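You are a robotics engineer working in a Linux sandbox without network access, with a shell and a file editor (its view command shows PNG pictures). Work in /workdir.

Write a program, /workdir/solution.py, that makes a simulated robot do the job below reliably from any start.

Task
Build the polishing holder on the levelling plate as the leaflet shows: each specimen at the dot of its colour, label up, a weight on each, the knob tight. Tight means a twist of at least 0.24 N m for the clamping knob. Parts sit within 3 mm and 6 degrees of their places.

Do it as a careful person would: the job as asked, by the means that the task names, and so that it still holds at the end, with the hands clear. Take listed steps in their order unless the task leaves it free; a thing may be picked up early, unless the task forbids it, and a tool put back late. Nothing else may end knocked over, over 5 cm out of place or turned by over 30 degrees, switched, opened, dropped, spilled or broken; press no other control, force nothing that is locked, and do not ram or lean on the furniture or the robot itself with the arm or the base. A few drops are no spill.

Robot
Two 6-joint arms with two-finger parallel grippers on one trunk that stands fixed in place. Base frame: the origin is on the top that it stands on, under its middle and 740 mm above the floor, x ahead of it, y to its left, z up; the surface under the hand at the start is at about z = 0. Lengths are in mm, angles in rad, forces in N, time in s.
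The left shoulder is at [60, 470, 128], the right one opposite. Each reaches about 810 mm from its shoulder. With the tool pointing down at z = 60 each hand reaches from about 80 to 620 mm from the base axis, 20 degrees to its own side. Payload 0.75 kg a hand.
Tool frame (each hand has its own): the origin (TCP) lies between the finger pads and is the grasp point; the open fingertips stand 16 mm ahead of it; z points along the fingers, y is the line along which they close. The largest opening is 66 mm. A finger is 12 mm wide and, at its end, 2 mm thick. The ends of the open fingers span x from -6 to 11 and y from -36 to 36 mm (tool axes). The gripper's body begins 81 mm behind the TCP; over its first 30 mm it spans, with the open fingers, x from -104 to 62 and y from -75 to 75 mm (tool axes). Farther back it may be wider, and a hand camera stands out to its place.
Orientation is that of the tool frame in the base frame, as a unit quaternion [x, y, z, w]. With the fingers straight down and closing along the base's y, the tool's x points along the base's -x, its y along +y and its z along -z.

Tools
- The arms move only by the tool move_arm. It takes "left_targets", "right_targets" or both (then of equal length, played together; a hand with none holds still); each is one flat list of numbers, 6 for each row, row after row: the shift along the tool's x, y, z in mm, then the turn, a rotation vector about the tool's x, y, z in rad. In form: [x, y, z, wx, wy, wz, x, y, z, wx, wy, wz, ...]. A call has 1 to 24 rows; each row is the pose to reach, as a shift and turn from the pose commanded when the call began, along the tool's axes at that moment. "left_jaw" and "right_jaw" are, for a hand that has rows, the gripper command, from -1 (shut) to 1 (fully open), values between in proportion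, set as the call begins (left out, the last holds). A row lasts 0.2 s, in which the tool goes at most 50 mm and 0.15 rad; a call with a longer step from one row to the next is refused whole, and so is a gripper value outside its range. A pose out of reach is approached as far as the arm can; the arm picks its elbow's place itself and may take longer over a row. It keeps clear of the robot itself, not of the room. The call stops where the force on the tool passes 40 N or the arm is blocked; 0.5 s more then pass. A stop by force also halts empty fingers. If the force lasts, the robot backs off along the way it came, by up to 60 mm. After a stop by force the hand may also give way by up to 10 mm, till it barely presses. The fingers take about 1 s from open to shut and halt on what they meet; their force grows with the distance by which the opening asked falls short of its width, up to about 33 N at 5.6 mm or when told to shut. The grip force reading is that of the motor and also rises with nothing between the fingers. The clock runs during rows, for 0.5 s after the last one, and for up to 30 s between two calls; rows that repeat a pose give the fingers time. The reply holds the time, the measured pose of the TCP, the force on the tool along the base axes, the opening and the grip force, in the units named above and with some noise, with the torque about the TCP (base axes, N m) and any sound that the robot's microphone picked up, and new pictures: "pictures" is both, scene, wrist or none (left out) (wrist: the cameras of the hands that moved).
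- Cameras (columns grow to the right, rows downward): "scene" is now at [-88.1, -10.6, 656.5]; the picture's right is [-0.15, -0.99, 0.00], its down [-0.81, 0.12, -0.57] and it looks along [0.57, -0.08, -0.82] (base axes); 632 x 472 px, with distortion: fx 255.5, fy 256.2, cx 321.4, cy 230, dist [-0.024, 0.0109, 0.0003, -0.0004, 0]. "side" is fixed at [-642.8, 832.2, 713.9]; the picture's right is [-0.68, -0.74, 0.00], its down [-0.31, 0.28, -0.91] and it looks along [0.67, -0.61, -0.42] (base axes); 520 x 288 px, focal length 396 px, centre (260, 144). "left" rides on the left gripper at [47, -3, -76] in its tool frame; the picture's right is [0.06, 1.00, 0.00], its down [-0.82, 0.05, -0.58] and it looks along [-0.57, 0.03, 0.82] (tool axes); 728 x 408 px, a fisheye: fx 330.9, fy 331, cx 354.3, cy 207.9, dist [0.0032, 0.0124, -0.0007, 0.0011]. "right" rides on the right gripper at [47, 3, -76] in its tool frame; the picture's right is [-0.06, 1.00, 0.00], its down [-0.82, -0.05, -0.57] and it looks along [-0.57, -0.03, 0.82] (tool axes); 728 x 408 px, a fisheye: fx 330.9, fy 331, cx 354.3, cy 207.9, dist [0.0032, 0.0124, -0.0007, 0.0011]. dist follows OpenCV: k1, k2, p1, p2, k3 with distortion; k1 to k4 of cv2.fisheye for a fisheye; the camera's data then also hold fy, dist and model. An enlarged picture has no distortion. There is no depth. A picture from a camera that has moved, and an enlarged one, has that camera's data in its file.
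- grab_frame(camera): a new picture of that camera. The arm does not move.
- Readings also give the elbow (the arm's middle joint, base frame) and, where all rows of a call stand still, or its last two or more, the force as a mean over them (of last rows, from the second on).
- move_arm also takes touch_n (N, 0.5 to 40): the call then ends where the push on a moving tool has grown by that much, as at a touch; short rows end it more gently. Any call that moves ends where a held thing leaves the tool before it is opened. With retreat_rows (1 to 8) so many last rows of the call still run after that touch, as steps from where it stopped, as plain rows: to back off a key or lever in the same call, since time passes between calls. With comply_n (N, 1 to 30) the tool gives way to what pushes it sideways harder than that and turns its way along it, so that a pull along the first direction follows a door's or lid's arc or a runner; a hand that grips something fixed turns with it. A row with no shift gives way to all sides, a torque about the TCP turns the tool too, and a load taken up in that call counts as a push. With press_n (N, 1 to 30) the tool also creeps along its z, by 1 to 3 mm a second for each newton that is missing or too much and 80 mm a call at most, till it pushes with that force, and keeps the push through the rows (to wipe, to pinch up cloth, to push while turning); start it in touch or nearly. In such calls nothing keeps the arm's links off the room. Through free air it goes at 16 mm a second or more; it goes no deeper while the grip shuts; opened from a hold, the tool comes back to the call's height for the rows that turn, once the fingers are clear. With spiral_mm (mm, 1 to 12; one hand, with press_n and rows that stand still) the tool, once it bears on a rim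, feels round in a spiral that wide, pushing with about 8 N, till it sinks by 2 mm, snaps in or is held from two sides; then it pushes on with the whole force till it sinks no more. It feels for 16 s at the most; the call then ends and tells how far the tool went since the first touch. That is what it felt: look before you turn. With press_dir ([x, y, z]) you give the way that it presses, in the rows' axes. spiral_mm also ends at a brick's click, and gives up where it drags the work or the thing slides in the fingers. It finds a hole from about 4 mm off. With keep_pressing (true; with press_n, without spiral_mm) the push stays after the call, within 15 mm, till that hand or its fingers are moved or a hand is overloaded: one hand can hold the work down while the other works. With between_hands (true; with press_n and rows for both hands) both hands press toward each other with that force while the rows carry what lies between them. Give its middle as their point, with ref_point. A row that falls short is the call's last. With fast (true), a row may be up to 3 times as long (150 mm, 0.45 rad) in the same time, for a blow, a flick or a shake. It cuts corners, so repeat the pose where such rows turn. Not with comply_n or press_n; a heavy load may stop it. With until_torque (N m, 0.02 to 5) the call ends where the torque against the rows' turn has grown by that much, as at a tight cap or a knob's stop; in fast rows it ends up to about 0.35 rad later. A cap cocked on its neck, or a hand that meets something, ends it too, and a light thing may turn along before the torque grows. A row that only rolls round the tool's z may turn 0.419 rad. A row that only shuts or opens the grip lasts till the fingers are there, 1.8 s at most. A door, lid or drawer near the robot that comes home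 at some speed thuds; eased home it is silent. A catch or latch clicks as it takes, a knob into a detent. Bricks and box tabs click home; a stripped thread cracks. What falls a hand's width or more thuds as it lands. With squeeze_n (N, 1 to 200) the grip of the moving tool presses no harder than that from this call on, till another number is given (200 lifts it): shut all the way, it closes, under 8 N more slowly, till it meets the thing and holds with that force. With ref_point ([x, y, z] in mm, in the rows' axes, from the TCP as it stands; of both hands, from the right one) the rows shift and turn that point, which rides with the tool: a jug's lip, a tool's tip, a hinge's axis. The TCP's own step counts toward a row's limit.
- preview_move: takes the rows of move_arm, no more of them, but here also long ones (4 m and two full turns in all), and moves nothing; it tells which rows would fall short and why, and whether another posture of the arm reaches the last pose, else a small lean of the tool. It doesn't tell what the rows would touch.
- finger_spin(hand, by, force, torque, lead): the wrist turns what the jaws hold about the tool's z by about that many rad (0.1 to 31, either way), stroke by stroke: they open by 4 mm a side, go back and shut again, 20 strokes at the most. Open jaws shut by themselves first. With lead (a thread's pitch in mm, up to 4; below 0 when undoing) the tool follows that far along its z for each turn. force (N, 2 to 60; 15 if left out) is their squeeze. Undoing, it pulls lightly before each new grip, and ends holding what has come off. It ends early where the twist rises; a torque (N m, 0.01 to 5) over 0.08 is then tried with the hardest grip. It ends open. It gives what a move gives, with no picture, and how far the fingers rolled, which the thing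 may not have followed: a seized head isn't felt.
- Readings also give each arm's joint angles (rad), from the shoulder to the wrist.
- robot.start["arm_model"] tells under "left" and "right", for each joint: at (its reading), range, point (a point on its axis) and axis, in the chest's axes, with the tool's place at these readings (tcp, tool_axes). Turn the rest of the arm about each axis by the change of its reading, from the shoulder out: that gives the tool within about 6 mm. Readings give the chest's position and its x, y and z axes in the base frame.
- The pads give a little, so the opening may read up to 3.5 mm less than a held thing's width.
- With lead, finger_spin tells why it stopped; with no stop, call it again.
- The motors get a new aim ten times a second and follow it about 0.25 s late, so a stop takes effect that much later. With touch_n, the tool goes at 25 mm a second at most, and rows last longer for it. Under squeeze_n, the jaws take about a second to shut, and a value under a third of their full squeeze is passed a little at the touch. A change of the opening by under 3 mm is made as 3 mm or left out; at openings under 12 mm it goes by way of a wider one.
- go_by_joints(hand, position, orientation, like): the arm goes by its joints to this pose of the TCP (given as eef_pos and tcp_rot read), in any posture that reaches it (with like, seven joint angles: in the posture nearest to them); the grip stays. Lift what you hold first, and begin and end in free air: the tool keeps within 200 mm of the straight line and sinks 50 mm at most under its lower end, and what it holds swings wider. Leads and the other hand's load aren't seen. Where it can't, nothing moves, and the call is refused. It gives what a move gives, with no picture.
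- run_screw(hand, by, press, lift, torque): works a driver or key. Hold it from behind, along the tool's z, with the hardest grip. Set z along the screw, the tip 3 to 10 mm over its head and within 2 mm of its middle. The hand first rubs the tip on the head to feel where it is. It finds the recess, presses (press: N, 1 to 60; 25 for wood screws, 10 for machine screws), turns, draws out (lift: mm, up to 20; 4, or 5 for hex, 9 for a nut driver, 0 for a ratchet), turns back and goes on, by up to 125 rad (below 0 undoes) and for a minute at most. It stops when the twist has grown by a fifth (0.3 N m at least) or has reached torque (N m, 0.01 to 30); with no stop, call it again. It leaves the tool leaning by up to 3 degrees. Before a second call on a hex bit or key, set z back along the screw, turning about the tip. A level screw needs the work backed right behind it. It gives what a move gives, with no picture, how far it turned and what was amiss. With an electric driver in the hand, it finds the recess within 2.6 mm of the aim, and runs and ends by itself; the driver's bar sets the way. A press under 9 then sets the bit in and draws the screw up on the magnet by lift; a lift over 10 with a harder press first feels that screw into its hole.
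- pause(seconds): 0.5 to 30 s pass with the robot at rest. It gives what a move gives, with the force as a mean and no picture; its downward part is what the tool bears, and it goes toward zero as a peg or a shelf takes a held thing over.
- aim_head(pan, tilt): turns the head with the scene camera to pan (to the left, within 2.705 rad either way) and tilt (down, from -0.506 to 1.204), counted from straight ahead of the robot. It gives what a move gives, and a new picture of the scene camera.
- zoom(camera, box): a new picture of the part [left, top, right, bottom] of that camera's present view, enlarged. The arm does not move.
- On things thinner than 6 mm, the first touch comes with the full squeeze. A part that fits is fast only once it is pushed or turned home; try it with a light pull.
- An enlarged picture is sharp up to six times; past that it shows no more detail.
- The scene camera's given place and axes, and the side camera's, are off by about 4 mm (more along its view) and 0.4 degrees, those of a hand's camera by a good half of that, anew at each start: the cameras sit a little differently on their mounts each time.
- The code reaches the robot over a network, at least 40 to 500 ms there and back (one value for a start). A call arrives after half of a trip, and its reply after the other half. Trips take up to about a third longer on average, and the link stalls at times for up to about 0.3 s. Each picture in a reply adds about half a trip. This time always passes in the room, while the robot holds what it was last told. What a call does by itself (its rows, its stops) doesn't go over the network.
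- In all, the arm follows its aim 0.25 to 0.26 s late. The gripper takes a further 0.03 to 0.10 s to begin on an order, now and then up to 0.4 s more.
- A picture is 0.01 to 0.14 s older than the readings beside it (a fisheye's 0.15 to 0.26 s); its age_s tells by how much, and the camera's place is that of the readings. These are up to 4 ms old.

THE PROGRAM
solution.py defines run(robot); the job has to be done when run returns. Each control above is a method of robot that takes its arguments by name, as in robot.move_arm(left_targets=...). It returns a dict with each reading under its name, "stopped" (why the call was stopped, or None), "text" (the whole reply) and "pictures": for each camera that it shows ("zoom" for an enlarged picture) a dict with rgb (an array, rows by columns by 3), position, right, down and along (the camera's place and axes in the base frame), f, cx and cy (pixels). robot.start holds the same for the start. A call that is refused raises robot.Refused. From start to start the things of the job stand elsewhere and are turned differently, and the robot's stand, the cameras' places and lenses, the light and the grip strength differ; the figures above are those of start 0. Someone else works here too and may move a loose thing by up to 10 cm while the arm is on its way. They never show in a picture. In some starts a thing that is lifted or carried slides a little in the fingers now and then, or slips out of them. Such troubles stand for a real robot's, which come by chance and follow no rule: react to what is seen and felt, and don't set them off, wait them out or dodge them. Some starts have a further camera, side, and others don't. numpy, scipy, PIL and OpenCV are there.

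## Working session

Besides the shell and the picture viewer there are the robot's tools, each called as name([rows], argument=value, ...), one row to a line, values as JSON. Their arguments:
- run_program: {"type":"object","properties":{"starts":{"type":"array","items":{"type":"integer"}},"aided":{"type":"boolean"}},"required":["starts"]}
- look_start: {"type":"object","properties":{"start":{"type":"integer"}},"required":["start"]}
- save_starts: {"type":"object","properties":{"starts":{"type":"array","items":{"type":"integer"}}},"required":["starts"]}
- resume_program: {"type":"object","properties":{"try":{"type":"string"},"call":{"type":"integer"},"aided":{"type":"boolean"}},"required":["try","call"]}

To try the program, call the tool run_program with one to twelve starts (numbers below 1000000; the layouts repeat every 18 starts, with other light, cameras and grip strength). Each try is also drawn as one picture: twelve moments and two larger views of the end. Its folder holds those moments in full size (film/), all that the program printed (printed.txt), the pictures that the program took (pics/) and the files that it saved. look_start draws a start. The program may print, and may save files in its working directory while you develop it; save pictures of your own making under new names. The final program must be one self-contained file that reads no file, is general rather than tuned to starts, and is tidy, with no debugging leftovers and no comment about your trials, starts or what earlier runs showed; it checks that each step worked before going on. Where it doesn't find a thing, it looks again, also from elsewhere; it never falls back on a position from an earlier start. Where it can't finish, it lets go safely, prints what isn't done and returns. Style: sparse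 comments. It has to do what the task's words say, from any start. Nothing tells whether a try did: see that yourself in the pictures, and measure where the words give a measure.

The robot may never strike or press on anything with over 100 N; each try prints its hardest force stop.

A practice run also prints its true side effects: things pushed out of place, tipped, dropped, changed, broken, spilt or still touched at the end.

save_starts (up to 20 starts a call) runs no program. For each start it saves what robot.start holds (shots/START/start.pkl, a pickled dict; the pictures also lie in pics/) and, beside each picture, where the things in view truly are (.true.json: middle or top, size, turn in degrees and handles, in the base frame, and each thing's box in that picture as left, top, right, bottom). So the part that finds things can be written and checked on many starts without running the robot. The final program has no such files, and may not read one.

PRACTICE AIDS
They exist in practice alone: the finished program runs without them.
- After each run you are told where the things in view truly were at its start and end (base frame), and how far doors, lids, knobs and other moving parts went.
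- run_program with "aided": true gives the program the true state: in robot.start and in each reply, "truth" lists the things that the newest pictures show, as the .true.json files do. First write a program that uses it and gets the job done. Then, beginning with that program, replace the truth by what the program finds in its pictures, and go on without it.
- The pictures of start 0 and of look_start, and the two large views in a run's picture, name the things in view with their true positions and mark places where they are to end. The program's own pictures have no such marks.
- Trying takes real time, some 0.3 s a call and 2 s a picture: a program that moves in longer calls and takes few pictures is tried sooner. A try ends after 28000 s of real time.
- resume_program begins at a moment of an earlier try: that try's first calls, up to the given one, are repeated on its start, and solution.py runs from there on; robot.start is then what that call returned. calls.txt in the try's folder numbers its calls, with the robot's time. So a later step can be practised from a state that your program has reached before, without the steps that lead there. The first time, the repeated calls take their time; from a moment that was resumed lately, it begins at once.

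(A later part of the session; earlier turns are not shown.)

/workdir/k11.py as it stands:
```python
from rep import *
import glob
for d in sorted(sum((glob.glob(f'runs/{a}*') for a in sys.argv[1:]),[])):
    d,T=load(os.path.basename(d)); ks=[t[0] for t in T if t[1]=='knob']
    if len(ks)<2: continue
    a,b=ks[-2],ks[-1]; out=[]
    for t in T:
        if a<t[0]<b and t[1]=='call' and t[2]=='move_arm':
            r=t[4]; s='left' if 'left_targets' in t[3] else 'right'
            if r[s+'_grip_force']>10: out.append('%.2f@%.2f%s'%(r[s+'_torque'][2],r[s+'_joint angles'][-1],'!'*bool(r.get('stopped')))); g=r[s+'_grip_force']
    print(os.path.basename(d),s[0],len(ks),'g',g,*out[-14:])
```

```bash
cd /workdir; ls; wc -l src/*.py solution.py
```

```text
an1.py
build.py
d1.py
d2.py
d3.py
d4.py
dev.py
e1.py
e2.py
e3.py
e4.py
ed.py
exp0.py
ins.py
j.py
k1.py
k10.py
k11.py
k12.py
k13.py
k14.py
k15.py
k16.py
k17.py
k18.py
k19.py
k2.py
k20.py
k21.py
k22.py
k23.py
k3.py
k4.py
k5.py
k6.py
k7.py
k8.py
k9.py
kin0.py
m1.py
m2.py
m3.py
m4.py
meas.py
mont.py
ov.py
pics
rep.py
resume.py
runs
shots
solution.py
src
st.py
start0
t1.py
t2.py
t3.py
t4.py
v
v1.py
v2.py
v3.py
v4.py
v5.py
x1.py
x2.py
x3.py
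x4.py
x5.py
x6.py
x7.py
   104 src/a_base.py
   175 src/b_shape.py
   266 src/c_view.py
   232 src/d_arm.py
   335 src/e_bench.py
   151 src/f_plan.py
   411 src/g_hand.py
   277 src/h_job.py
    63 src/z_trace.py
  2014 solution.py
  4028 total
```

```bash
cd /workdir; export OMP_NUM_THREADS=1; ls tries 2>/dev/null | tail -30; python3 rep.py 043_start2013 trouble | head -40; python3 rep.py 043_start1998 trouble | head -40; python3 k11.py 043 | tail -20
```

```text
364 TROUBLE Failed('the right arm stopped: stopped in row 19 (right hand): the force on the tool passed its limit at 41 N (the readings are from after the stop); the commanded pose is now the measured one')
219 TROUBLE Failed('the guide disc is not seen in the fingers')
043_start1998 r 9 g 23.9 -0.04@-2.59 -0.07@-0.22! 0.15@-0.21 0.26@-0.17 0.29@-0.14 0.34@-0.12 0.37@-0.09 0.37@-0.07 0.37@-0.05 0.41@-0.03 0.44@-0.01 0.50@0.00 0.17@0.01
043_start2000 r 9 g 32.6 -0.04@-2.59 -0.23@-0.23! 0.12@-0.23 0.29@-0.21 0.30@-0.17 0.35@-0.14 0.37@-0.12 0.46@-0.10 0.46@-0.08 0.48@-0.06 0.11@-0.06
043_start2002 r 9 g 28.7 0.23@-0.73 0.29@-0.69 0.10@-0.65 0.20@-0.61 0.18@-0.57 0.21@-0.53 0.26@-0.50 0.33@-0.47 0.35@-0.44 0.35@-0.42 0.39@-0.40 0.43@-0.39 0.45@-0.37 0.21@-0.36
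043_start2003 r 9 g 31.8 0.01@-2.60 0.06@-0.26 -0.30@0.66! 0.04@0.66 0.29@0.67 0.25@0.71 0.26@0.74 0.16@0.80 0.30@0.82 0.35@0.85 0.39@0.86 0.41@0.88 0.46@0.91 0.16@0.91
043_start2005 l 9 g 32.8 0.06@2.60 0.06@0.21 -0.17@-0.14! 0.12@-0.14 0.32@-0.17 0.34@-0.19 0.35@-0.21 0.42@-0.23 0.40@-0.25 0.47@-0.26 0.16@-0.27
043_start2006 l 10 g 33.3 -0.17@0.81! 0.14@0.81 0.26@0.78 0.23@0.74 0.30@0.70 0.34@0.68 0.20@0.64 0.25@0.61 0.36@0.57 0.33@0.55 0.41@0.53 0.42@0.51 0.48@0.49 0.14@0.49
043_start2007 r 9 g 32.9 0.05@-2.60 0.05@-0.26 -0.23@0.17! 0.06@0.17 0.28@0.18 0.35@0.21 0.36@0.23 0.40@0.26 0.42@0.27 0.43@0.29 0.45@0.31 0.21@0.31
043_start2008 r 9 g 33.1 -0.01@-2.59 0.05@-0.21 -0.30@0.17! 0.01@0.17 0.37@0.17 0.42@0.19 0.40@0.21 0.46@0.23 0.42@0.25 0.49@0.26 0.20@0.27
043_start2011 r 9 g 25.0 0.00@-2.60 0.04@-0.20 -0.26@0.47! 0.07@0.47 0.26@0.49 0.20@0.53 0.15@0.57 0.13@0.62 0.30@0.64 0.31@0.67 0.32@0.69 0.42@0.71 0.22@0.71
043_start2013 r 9 g 24.5 -0.05@-0.22! 0.18@-0.20 0.19@-0.16 0.26@-0.13 0.27@-0.09 0.25@-0.06 0.34@-0.03 0.34@-0.00 0.32@0.01 0.38@0.04 0.40@0.06 0.42@0.08 0.45@0.10 0.11@0.10
043_start2014 r 9 g 21.0 -0.01@-2.59 -0.18@-0.43! 0.13@-0.43 0.19@-0.40 0.28@-0.36 0.30@-0.33 0.29@-0.30 0.34@-0.28 0.39@-0.25 0.38@-0.23 0.39@-0.21 0.43@-0.20 0.47@-0.17 0.17@-0.17
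043_start2015 r 9 g 26.2 0.18@-0.56 0.21@-0.52 0.15@-0.47 0.09@-0.43 0.25@-0.40 0.27@-0.37 0.32@-0.34 0.35@-0.30 0.39@-0.29 0.38@-0.27 0.43@-0.25 0.43@-0.23 0.50@-0.22 0.25@-0.22
```

```bash
cd /workdir; export OMP_NUM_THREADS=1; cat rep.py; python3 rep.py 043_start2013 345 372 | cut -c1-260 | head -70; sed -n 355,370p runs/043_start2013/calls.txt | cut -c1-200
```

```text
# rep.py RUN [kinds...] : compact log of a try
from dev import *
def load(d):
    d=glob.glob(f'/workdir/runs/{d}*')[0] if not os.path.exists(d) else d
    return d,pickle.load(open(d+'/trace.pkl','rb'))
def zooms(d,T):
    files=sorted(glob.glob(d+'/pics/*_zoom.png'),key=lambda f:int(os.path.basename(f).split('_')[0]))
    calls=[t[0] for t in T if t[1]=='call' and t[2]=='zoom']
    return dict(zip(calls[::-1],files[::-1]))
def f6(e): return f'{np.round(e[:3],1)}{np.round(np.degrees(e[3:]),1)}'.replace('  ',' ')
def line(t):
    n,k,*a=t
    if k=='plan': return f'PLAN {a[0]} {a[1]} lean {a[2]} cost {a[3]:.1f}/{a[4]:.1f} final {a[5][2]}'
    if k=='take': return f'take {np.round(local_to(a[1],a[2][:3,3]),1)}'
    if k=='sight': return f'sight {f6(a[0])} s{a[1]:.2f}'+(f' hold {np.round(a[2][:3,3],1)} ax {np.round(a[2][:3,2],3)}' if a[2] is not None else '')
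    if k=='lined': return f'lined {np.round(a[0],1)} {np.degrees(a[1]):.1f}'
    if k=='lower': return f'lower {a[0]:.0f} {np.round(a[1],1)}'
    if k=='check': return f'CHECK {a[0]} {np.round(a[1],1)} s{a[2]:.2f}'
    if k=='trouble': return 'TROUBLE '+a[0]
    if k=='knob': return f'knob {np.round(a[0],1)} s{a[1]:.2f} tw {a[2]:.2f}'
    if k=='twist': return f'twist {a[0]:.2f} idle {a[1]:.2f} at {a[2]:.2f}'
    if k=='travel': return f'travel {a[0]} room {a[1]:.0f} h{a[2]}'
    if k=='follow': return f'follow {f6(difference(a[2],a[1]))}'
    if k=='fit': return f'fit {a[0]} #{a[1]} {a[3]} {a[4][:3,3].round(1)} t{np.degrees(tilt(a[4])):.1f} s{a[5]:.2f}'
    if k=='survey': return 'survey '+' '.join(f'{m[:3]}{None if p is None else np.r_[p[:2,3],np.degrees(tilt(p))].round().astype(int).tolist()}' for m,p in a[0])
    if k=='call': return f"call {a[0]} {a[1]} {a[2].get('stopped') or ''}"
    return f'{k} {a}'
if __name__=='__main__':
    d,T=load(sys.argv[1]); args=sys.argv[2:]; rng=[int(a) for a in args if a.isdigit()]+[0,99999][sum(a.isdigit() for a in args):]
    kinds=[a for a in args if not a.isdigit()] or 'plan take sight lined lower check trouble knob twist plate'.split()
    for t in T:
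        if rng[0]<=t[0]<=rng[1] and (t[1] in kinds or 'all' in kinds or t[1]=='fit' and '@'+t[2] in kinds): print(t[0],line(t))
345 sight [-0.2 -0.1 -0.1][0.6 0.2 0.3] s0.73 hold [ 2.9 -0.  18.4] ax [-0.05 -0.   -1.  ]
345 knob [-0.6  0.1  1. ] s0.75 tw -0.03
346 PLAN load weight right lean 128/0.0 cost 9.2/0.7 final False
349 PLAN load weight right lean 144/0.0 cost 11.7/2.1 final False
352 PLAN load weight right lean 128/0.0 cost 10.3/1.8 final False
357 take [0.6 0.7 0.6]
364 TROUBLE Failed('the right arm stopped: stopped in row 19 (right hand): the force on the tool passed its limit at 41 N (the readings are from after the stop); the commanded pose is now the measured one')
369 plate [array([ 0.11, -0.06,  0.  ]), np.float64(-0.002129297149825349)]
355 612.2 s zoom
356 614.5 s move_arm
357 615.7 s move_arm
358 616.7 s move_arm
359 619.0 s move_arm
360 624.4 s move_arm
361 625.8 s move_arm
362 625.9 s zoom
363 627.9 s move_arm
364 632.1 s move_arm
365 634.7 s move_arm
366 635.5 s go_by_joints
367 639.1 s move_arm
368 639.2 s zoom
369 639.9 s zoom
370 640.2 s zoom
```

```bash
cd /workdir; cat src/g_hand.py
```

```text
# ---------------------------------------------------------------- head and hands

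# For the knob: half a stroke (rad), twists over the idle one (N m), and squeezes (N).
STROKE = 2.6
TIGHT, FIRM = 0.32, 0.39
LIGHT, HARD = 4, 200


def box_around(point, half):
    return np.asarray(point) + Block(*2 * np.array(half)).skin


def eased(path, effort):
    """Resamples a path, one step for each unit of effort, with a gentle start and end."""
    along = np.r_[0, np.cumsum(np.asarray(effort) + 1e-6)]
    count = int(along[-1] + 2.5)
    speed = np.minimum(np.minimum(np.arange(count) + 0.7, count - np.arange(count) - 0.5), 2.5)
    marks = along[-1] * np.cumsum(speed) / speed.sum()
    return np.array([np.interp(marks, along, column) for column in np.transpose(path)]).T


class Head:
    """The scene camera; fix sets its mount right."""

    def __init__(self, link):
        self.link, self.fix, self.gain = link, np.eye(4), 1.0
        self.angles = self.picture = None

    def aim(self, pan, down):
        if self.angles != (pan, down):
            self.picture = self.link.call("aim_head", pan=pan, tilt=down)["pictures"]["scene"]
            self.angles = pan, down

    def look(self, points):
        """An enlarged view of the points, without what the arms hide."""
        whole = View(self.picture, camera_pose(self.picture) @ self.fix)
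        pixels, size = whole.project(points), np.array([whole.width, whole.height])
        corner = np.clip(pixels.min(0), 0, size - 40)
        box = [int(v) for v in (*corner, *np.clip(pixels.max(0), corner + 39, size))]
        picture = self.link.call("zoom", camera="scene", box=box)["pictures"]["zoom"]
        view = View(picture, camera_pose(picture) @ self.fix, self.gain)
        for arm in self.link.arms:
            gripper = Gripper(arm.width)
            view.cover(apply(arm.pose, gripper.points), np.maximum(gripper.margins, 6))
            view.cover(arm.chain.links(arm.read)[4:], [35] * 12)
            if arm.part and arm.pose[2, 3] > 250:
                view.cover([(arm.pose @ arm.hold)[:3, 3]], [arm.part.kind.shape.size + 8])
        return view


class Hand(Arm):
    """An arm with its gripper and camera. hold is the pose of the held part in the tool frame."""

    def __init__(self, link, side, bench, head):
        super().__init__(link, side)
        self.bench, self.head, self.gain = bench, head, 1.0
        self.grip = self.hold = self.taken_from = None
        self.spread, self.idling = OPENING, [0.06]
        self.home = frame(DOWN, self.chain.shoulder + (240, 0, 170))

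    def has_lost_part(self):
        return self.part is not None and self.width < self.grip.width - 8

    def play(self, rows, **options):
        done = super().play(rows, **options)
        if self.has_lost_part():
            raise Failed(f"the {self.part.kind.name} has slipped from the fingers")
        return done

    def jaw(self, opening):
        self.spread = opening or self.spread
        return {self.side + "_jaw": float(np.clip(2 * opening / OPENING - 1, -1, 1))}

    def set_opening(self, opening, squeeze=HARD):
        self.send([self.command], squeeze_n=squeeze, **self.jaw(opening))

    def glide(self, *poses, pace=18.0, **options):
        """Goes along straight lines, at so many millimetres a row."""
        path, effort = [self.read], []
        for start, end in zip((self.pose,) + poses, poses):
            step = difference(end, start)
            path += [self.joints(advanced(start, step * k / 6)) for k in range(1, 7)]
            effort += [max(norm(step[:3]) / pace, norm(step[3:]) / 0.1) / 6] * 6
        self.follow(eased(path, effort), **options)

    def settle(self, tool):
        """Goes to a pose for a grip, and corrects till it is there."""
        known_drag = self.drag.state.copy()
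        for attempt in range(4):
            miss = local_to(tool, self.pose[:3, 3])
            if (abs(miss) < (1.8, 1.2, 1.6)).all():
                break
            if attempt >= 2 and miss[2] < -6:
                self.drag.state = known_drag
                raise Failed("the fingers are held up by something")
            self.glide(tool, pace=9)

    def raised(self, pose, height, span):
        """Joint angles above a pose, drawn in to the span, and as far as the arm's reach demands."""
        pose = shifted(pose, UP * max(height - pose[2, 3], 0))
        inward = (self.chain.shoulder - pose[:3, 3]) * (1, 1, 0)
        options = [self.joints(shifted(pose, unit(inward) * step))
                   for step in max(norm(inward) - span, 0) + np.arange(0, 200, 10)]
        q = next((q for q in options if q[2] - self.chain.bend > 0.4), options[-1])
        return np.clip(q, *(self.chain.limits + (0.05, -0.05)).T)

    def room_along(self, tools):
        """By how much a path passes things, less a margin that shrinks toward its ends."""
        gripper = Gripper(max(self.width, 44))
        points, margins = gripper.points, gripper.margins
        if self.part:
            points = np.vstack([points, apply(self.hold, self.part.kind.shape.skin)])
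            margins = np.pad(margins, (0, len(points) - len(margins)))
        obstacles = self.bench.obstacles(self.part)
        room = np.array([(gaps(apply(tool, points), obstacles) - margins).min() for tool in tools])
        spots = np.array([tool[:3, 3] for tool in tools])
        ends = [room[end] + 0.25 * norm(spots - spots[end], axis=1) for end in (0, -1)]
        return (room - np.minimum(np.minimum(*ends) - 4, 28)).min()

    def travel(self, pose, **options):
        """Goes by the joints to a pose, rising and drawing in as far as it takes to pass things."""
        with suppress(Failed):
            self.restate()
        best = None
        for span, height in product((np.inf, 320), (0, 130, 160, 200, 250, 310)):
            above = [self.raised(end, height, span) for end in (self.pose, pose)]
            stops = self.read, *above, self.joints(pose)
            path = np.vstack([np.linspace(a, b, 8) for a, b in zip(stops, stops[1:])])
            tools = [self.pose_at(q) for q in path]
            room = self.room_along(tools) if self.bench.mat else 0.0
            if best is None or room > best[0] + 2:
                best = room, path, tools
            if room >= 0:
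                break
        path, tools = best[1:]
        trace("travel", self.side, best[0], height)
        steps = np.array([difference(b, a) for a, b in zip(tools, tools[1:])])
        # A nearly straight elbow has to fold slowly, or its effort reads as a force on the tool.
        folding = abs(np.diff(path[:, 2])) / np.sin(np.clip(path[1:, 2] - self.chain.bend, 0.4, 1.5)) ** 2
        effort = norm(steps[:, :3], axis=1) / 36, norm(steps[:, 3:], axis=1) / 0.125, folding / 0.2
        self.follow(eased(path, np.max(effort, 0)), **options)

    def park(self):
        if norm(difference(self.pose, self.home)[:3]) > 45:
            self.travel(self.home)

    def vantage(self, point, distance, roll=0.0):
        """A pose from which the camera looks at a point, or None if there is none."""
        x, y, _ = point - self.chain.shoulder
        for lean in (0.15, 0.35, 0.0, 0.55, -0.2, -0.45):
            tool = frame(about_z(np.arctan2(y, x)) @ about_y(-lean) @ DOWN @ about_z(roll))
            tool = shifted(tool, point - apply(tool @ self.mount, UP * distance))
            out = norm((tool[:3, 3] - self.chain.shoulder)[:2])
            if (out > 150 and self.chain.room(self.joints(tool)) > 0.25
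                    and Planner.crowding(OPENING, tool, self.bench.obstacles()) == 0):
                return tool
        return None

    def snap(self):
        picture = self.link.call("zoom", camera=self.side, box=[150, 0, 558, 408])["pictures"]["zoom"]
        return View(picture, self.pose @ self.mount, self.gain, 0.6)

    def look(self, view=None):
        """The camera's view, without the fingers."""
        view = view or self.snap()
        view.place(self.pose @ self.mount)
        for finger in Gripper(self.width).fingers:
            view.blank(view.free, apply(self.pose, finger))
        return view

    def calibrate(self):
        """Learns where the camera sits from the fingertips, and where the hand is from the plate."""
        shifts, plate = [], self.bench.plate
        nominal = self.mount
        for roll, opening, distance in ((0.0, 30, 250), (0.9, 50, 230), (-0.9, 40, 220), (0.0, 34, 200)):
            pose = self.vantage(plate[:3, 3], distance, roll)
            if pose is None:
                continue
            self.travel(pose, **self.jaw(opening))
            view = self.snap()
            fit = locate(view, Gripper(self.width), self.pose, 5, (4, 0.002, 0.002))
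            if fit.support > 0.5:
                shifts.append((inv(fit.pose) @ view.pose - nominal)[:3, 3])
                self.mount = shifted(nominal, np.mean(shifts, 0))
            view = self.look(view)
            fit = locate(view, PLATE, plate, 45, (25, 0.15, 0.15), spins=(-0.1, -0.05, 0, 0.05, 0.1))
            if fit.support > 0.45:
                self.correct(plate @ inv(fit.pose) @ self.pose)
                self.gain = mat_gain(view, fit.pose)
        if not shifts or np.isscalar(self.gain):
            raise Failed(f"the {self.side} camera does not find its fingers and the plate")

    def find(self, part):
        """Takes a close look at a part and at what is around it."""
        bench, view, kind = self.bench, self.look(), part.kind
        fits = [bench.identify(view, kind, apply(part.pose, kind.shape.bulk))]
        if fits[0].support < 0.55:
            fits.append(locate(view, kind.shape, part.pose, 20, (12, 0.15, 0.3), bench.fixed(), kind.colour,
                               ONE_SIXTH if kind.wide else (0.0,)))
            fits += [fit for seen, fit in bench.detect(view, kind.colour)
                     if seen is kind and bench.vacant(fit.pose, part)]
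        fit = max(fits, key=lambda fit: fit.support)
        if fit.support < 0.35:
            bench.mirages.append(part.pose)
            raise Failed(f"the {kind.name} is not where it was")
        gap = bench.gap_under(kind.shape, fit.pose)
        gap *= 0.7 * (abs(gap) < 9)
        self.error[8] -= gap
        view.place(self.pose @ self.mount)
        shift = fit.pose[:3, 3] - UP * gap - part.pose[:3, 3]
        part.pose = shifted(fit.pose, -UP * gap)
        for other in bench.loose():
            if other is not part and other.pose is not None and norm((other.pose - part.pose)[:3, 3]) < 110:
                shape, guess = other.kind.shape, shifted(other.pose, shift * (norm(shift) < 8))
                fit = locate(view, shape, guess, 8, (4, 0.05, 0.1), bench.racks, other.kind.colour)
                if fit.support > 0.5 and view.share(apply(fit.pose, shape.skin)) > 0.7:
                    other.pose = fit.pose

    def take(self, part, pose, grip):
        """Grips the part, which lies at that pose, and lifts it."""
        kind, bench = part.kind, self.bench
        self.glide(backed(pose @ grip.pose, 24))
        others = bench.racks + bench.things(part)
        fit = locate(self.look(), kind.shape, pose, 8, (5, 0.05, 0.05), others, kind.colour)
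        if fit.support < SEEN:
            raise Failed(f"the {kind.name} has moved")
        part.pose, tool = fit.pose, fit.pose @ grip.pose
        loose, snug = (Planner.crowding(grip.width + spare, tool, bench.obstacles(part))
                       for spare in (LOOSE, SNUG))
        if loose > snug + 1:
            self.set_opening(grip.width + SNUG)
        self.glide(backed(tool, 16), backed(tool, 1), pace=6)
        self.settle(tool)
        trace("take", kind.name, tool, self.pose)
        self.hold = inv(self.pose) @ part.pose
        self.set_opening(0)
        if not -6 < self.width - grip.width < 2.5:
            raise Failed(f"the fingers missed the {kind.name}")
        self.part, self.grip, self.taken_from = part, grip, part.pose
        self.glide(shifted(tool, UP * 48), pace=9)

    def measure_hold(self, view):
        kind, pose = self.part.kind, self.pose @ self.hold
        fit = locate(view, kind.shape, pose, 5, (3, 0.1, 0.1))
        if fit.support < 0.5:
            pivots = [self.pose @ frame(about_y(angle), UP * 10) @ frame(None, UP * -10) @ self.hold
                      for angle in np.linspace(-0.6, 0.6, 9)]
            guesses = [shifted(pivot, UP * -drop) for pivot in pivots for drop in (0, 4, 8)]
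            wider = match(view, kind.shape, guesses, 10, (5, 0.15, 0.15))
            fit = wider if wider.support > fit.support + 0.05 else fit
        if fit.support < SEEN:
            raise Failed(f"the {kind.name} is not seen in the fingers")
        self.hold = inv(self.pose) @ fit.pose

    def sight(self):
        """Measures where the hand and what it holds are, against the top of the stack."""
        view, held, slack = self.look(), [], (8, 0.04, 0.04)
        if self.part:
            self.measure_hold(view)
            held = [(self.part.kind.shape, self.pose @ self.hold)]
        if self.part and self.part.kind.wide:
            shape, pose = held[0]
            from_above = self.head.look(box_around(pose[:3, 3], (100, 100, 15)))
            fit = locate(from_above, shape, pose, 14, slack)
            true_pose = fit.pose @ inv(self.hold)
        else:
            marks, others = self.bench.landmarks()
            pose = marks[0][1]
            fit = locate(view, Group(marks), pose, 14, slack, others + held, spins=(-0.04, 0, 0.04))
            true_pose = pose @ inv(fit.pose) @ self.pose
        if fit.support < SEEN:
            raise Failed("the holder is not where it was")
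        trace("sight", difference(true_pose, self.pose), fit.support, self.hold)
        self.correct(true_pose)
        view.place(self.pose @ self.mount)
        return view

    def tool_for(self, goal, height):
        return shifted(goal, UP * height) @ inv(self.hold)

    def miss(self, goal):
        """How far the foot of the held part is from its place at the goal."""
        foot = UP * self.part.kind.shape.solids[:, 3].min()
        return apply(self.pose @ self.hold, foot) - apply(goal, foot)

    def line_up(self, goal):
        """Brings the held part to just above what it goes into."""
        kind = self.part.kind
        height = kind.entry + 6
        over = max(self.miss(goal)[2], height)
        self.glide(self.tool_for(goal, over), self.tool_for(goal, height), pace=9)
        self.sight()
        tool = self.tool_for(goal, 0)
        if (self.chain.room(self.joints(tool)) < 0
                or Planner.crowding(kind.width + SNUG, tool, self.bench.obstacles(self.part)) == np.inf):
            raise Failed(f"the {kind.name} has slid too far in the fingers")
        for _ in range(7):
            askew = norm(difference(self.pose @ self.hold, goal)[3:])
            if norm(self.miss(goal)[:2]) < 0.55 and askew < 0.015:
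                break
            self.follow([self.joints(self.tool_for(goal, height))])
        trace("lined", self.miss(goal), askew)

    def lower(self, goal, entry):
        """Lowers the held part to its goal, slowly past the entry; false if it stays up on something."""
        aim, lag = entry + 1, 0.0
        while aim > -2 and lag < 5.5:
            slow = lag > 2.5 or aim > entry - 9
            aim = max(aim - (4 if slow else 16), -2)
            self.glide(self.tool_for(goal, aim), pace=1 if slow else 4, free=False)
            lag = self.miss(goal)[2] - aim
            trace("lower", aim, self.miss(goal))
        return self.miss(goal)[2] < 3

    def is_in(self, goal):
        """Looks whether the held part has gone in; for the knob, the depth alone says too little."""
        self.sight()
        miss, askew = self.miss(goal), angle_between((self.pose @ self.hold)[:3, 2], goal[:3, 2])
        trace("home", np.r_[miss, np.degrees(askew)], 0)
        return norm(miss[:2]) < 2.2 and miss[2] < 3 and askew < 0.09

    def let_go(self, rise):
        """Opens the fingers a little and draws them straight up."""
        self.set_opening(self.grip.width + SNUG)
        self.part = None
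        self.glide(shifted(self.pose, UP * rise), pace=10)

    def set_down(self, pose):
        part = self.part
        self.travel(self.tool_for(pose, 40))
        with suppress(Failed):
            self.measure_hold(self.look())
        self.glide(self.tool_for(pose, 12), pace=9)
        self.lower(shifted(pose, UP * -2), 0)
        part.pose = levelled(pose) if not part.kind.wide else pose
        self.let_go(45)

    def build_in(self, goal):
        part, kind = self.part, self.part.kind
        self.travel(self.tool_for(goal, kind.hover))
        self.sight()
        for offset in ((0, 0, 0), (0, 0, 0), *around(1.3, SIXTHS[[0, 3, 1, 4, 2, 5]])):
            self.line_up(shifted(goal, offset))
            down = self.lower(shifted(goal, offset), kind.entry)
            if down and (kind is not CLAMPING_KNOB or self.is_in(goal)):
                break
        else:
            raise Failed(f"the {kind.name} does not go in")
        self.let_go(max(kind.hover, 45))
        part.pose = goal

    def run_down(self):
        """One stroke on the knob, with a grip too light to drag the loose plate along."""
        self.set_opening(0, LIGHT)
        if self.roll(STROKE - self.rolled, 0.16, until_torque=0.15):
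            self.idling.append(self.twist)

    def pull_tight(self):
        """One stroke with a hard grip, in small steps once the knob bears; true if that makes it tight."""
        self.set_opening(0)
        if self.roll(STROKE - self.rolled, 0.1, until_torque=0.12):
            return False
        twists = [0.0]
        for step in range(45):
            self.roll(np.clip((FIRM + 0.08 - twists[-1]) / 7, 0.02, 0.04))
            twists.append(self.twist - np.median(self.idling))
            trace("twist", self.twist, np.median(self.idling), self.rolled)
            runs_freely = step > 10 and max(twists[-10:]) < 0.12
            if twists[-1] > FIRM or runs_freely or self.rolled > STROKE + 0.3:
                break
        self.roll(-0.03)
        return max(twists) > TIGHT

    def tighten(self):
        """Turns the knob stroke by stroke, and looks at its height after each."""
        bench, knob, held = self.bench, self.bench.knob, side_grip(CLAMPING_KNOB, shy=1.0).pose
        opening, height, tight = CLAMPING_KNOB.width + LOOSE, np.inf, False

        def tool():
            place = bench.place_of(knob)
            return spun(place, heading(self.pose @ inv(held)) - heading(place)) @ held

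        self.travel(backed(tool(), 40), **self.jaw(opening))
        self.roll(-STROKE - self.rolled)
        self.sight()
        self.settle(backed(tool(), 22))
        for _ in range(20):
            fit = locate(self.sight(), KNOB, bench.place_of(knob), 6, (4, 0.05, 0.05), bench.things(knob))
            before, (*off, height) = height, local_to(bench.plate, fit.pose[:3, 3])
            trace("knob", np.r_[off, height - KNOB_HOME], fit.support, self.twist)
            if fit.support < SEEN or norm(off) > 3.5:
                raise Failed("the clamping knob is not on its stud")
            knob.seat = frame(None, UP * max(height, KNOB_HOME))
            if tight:
                break
            self.settle(tool())
            self.rest()
            if KNOB_HOME + 2.6 < height < before - 0.5:
                self.run_down()
            else:
                tight = self.pull_tight()
            self.set_opening(opening)
            if not tight:
                self.settle(tool())
                self.roll(-STROKE - self.rolled)
        self.glide(shifted(self.pose, UP * 45), pace=10)
        if not tight or height > KNOB_HOME + 2.5:
            raise Failed("the clamping knob does not come down tight")
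        bench.tight, knob.seat = True, frame(None, UP * KNOB_HOME)
```

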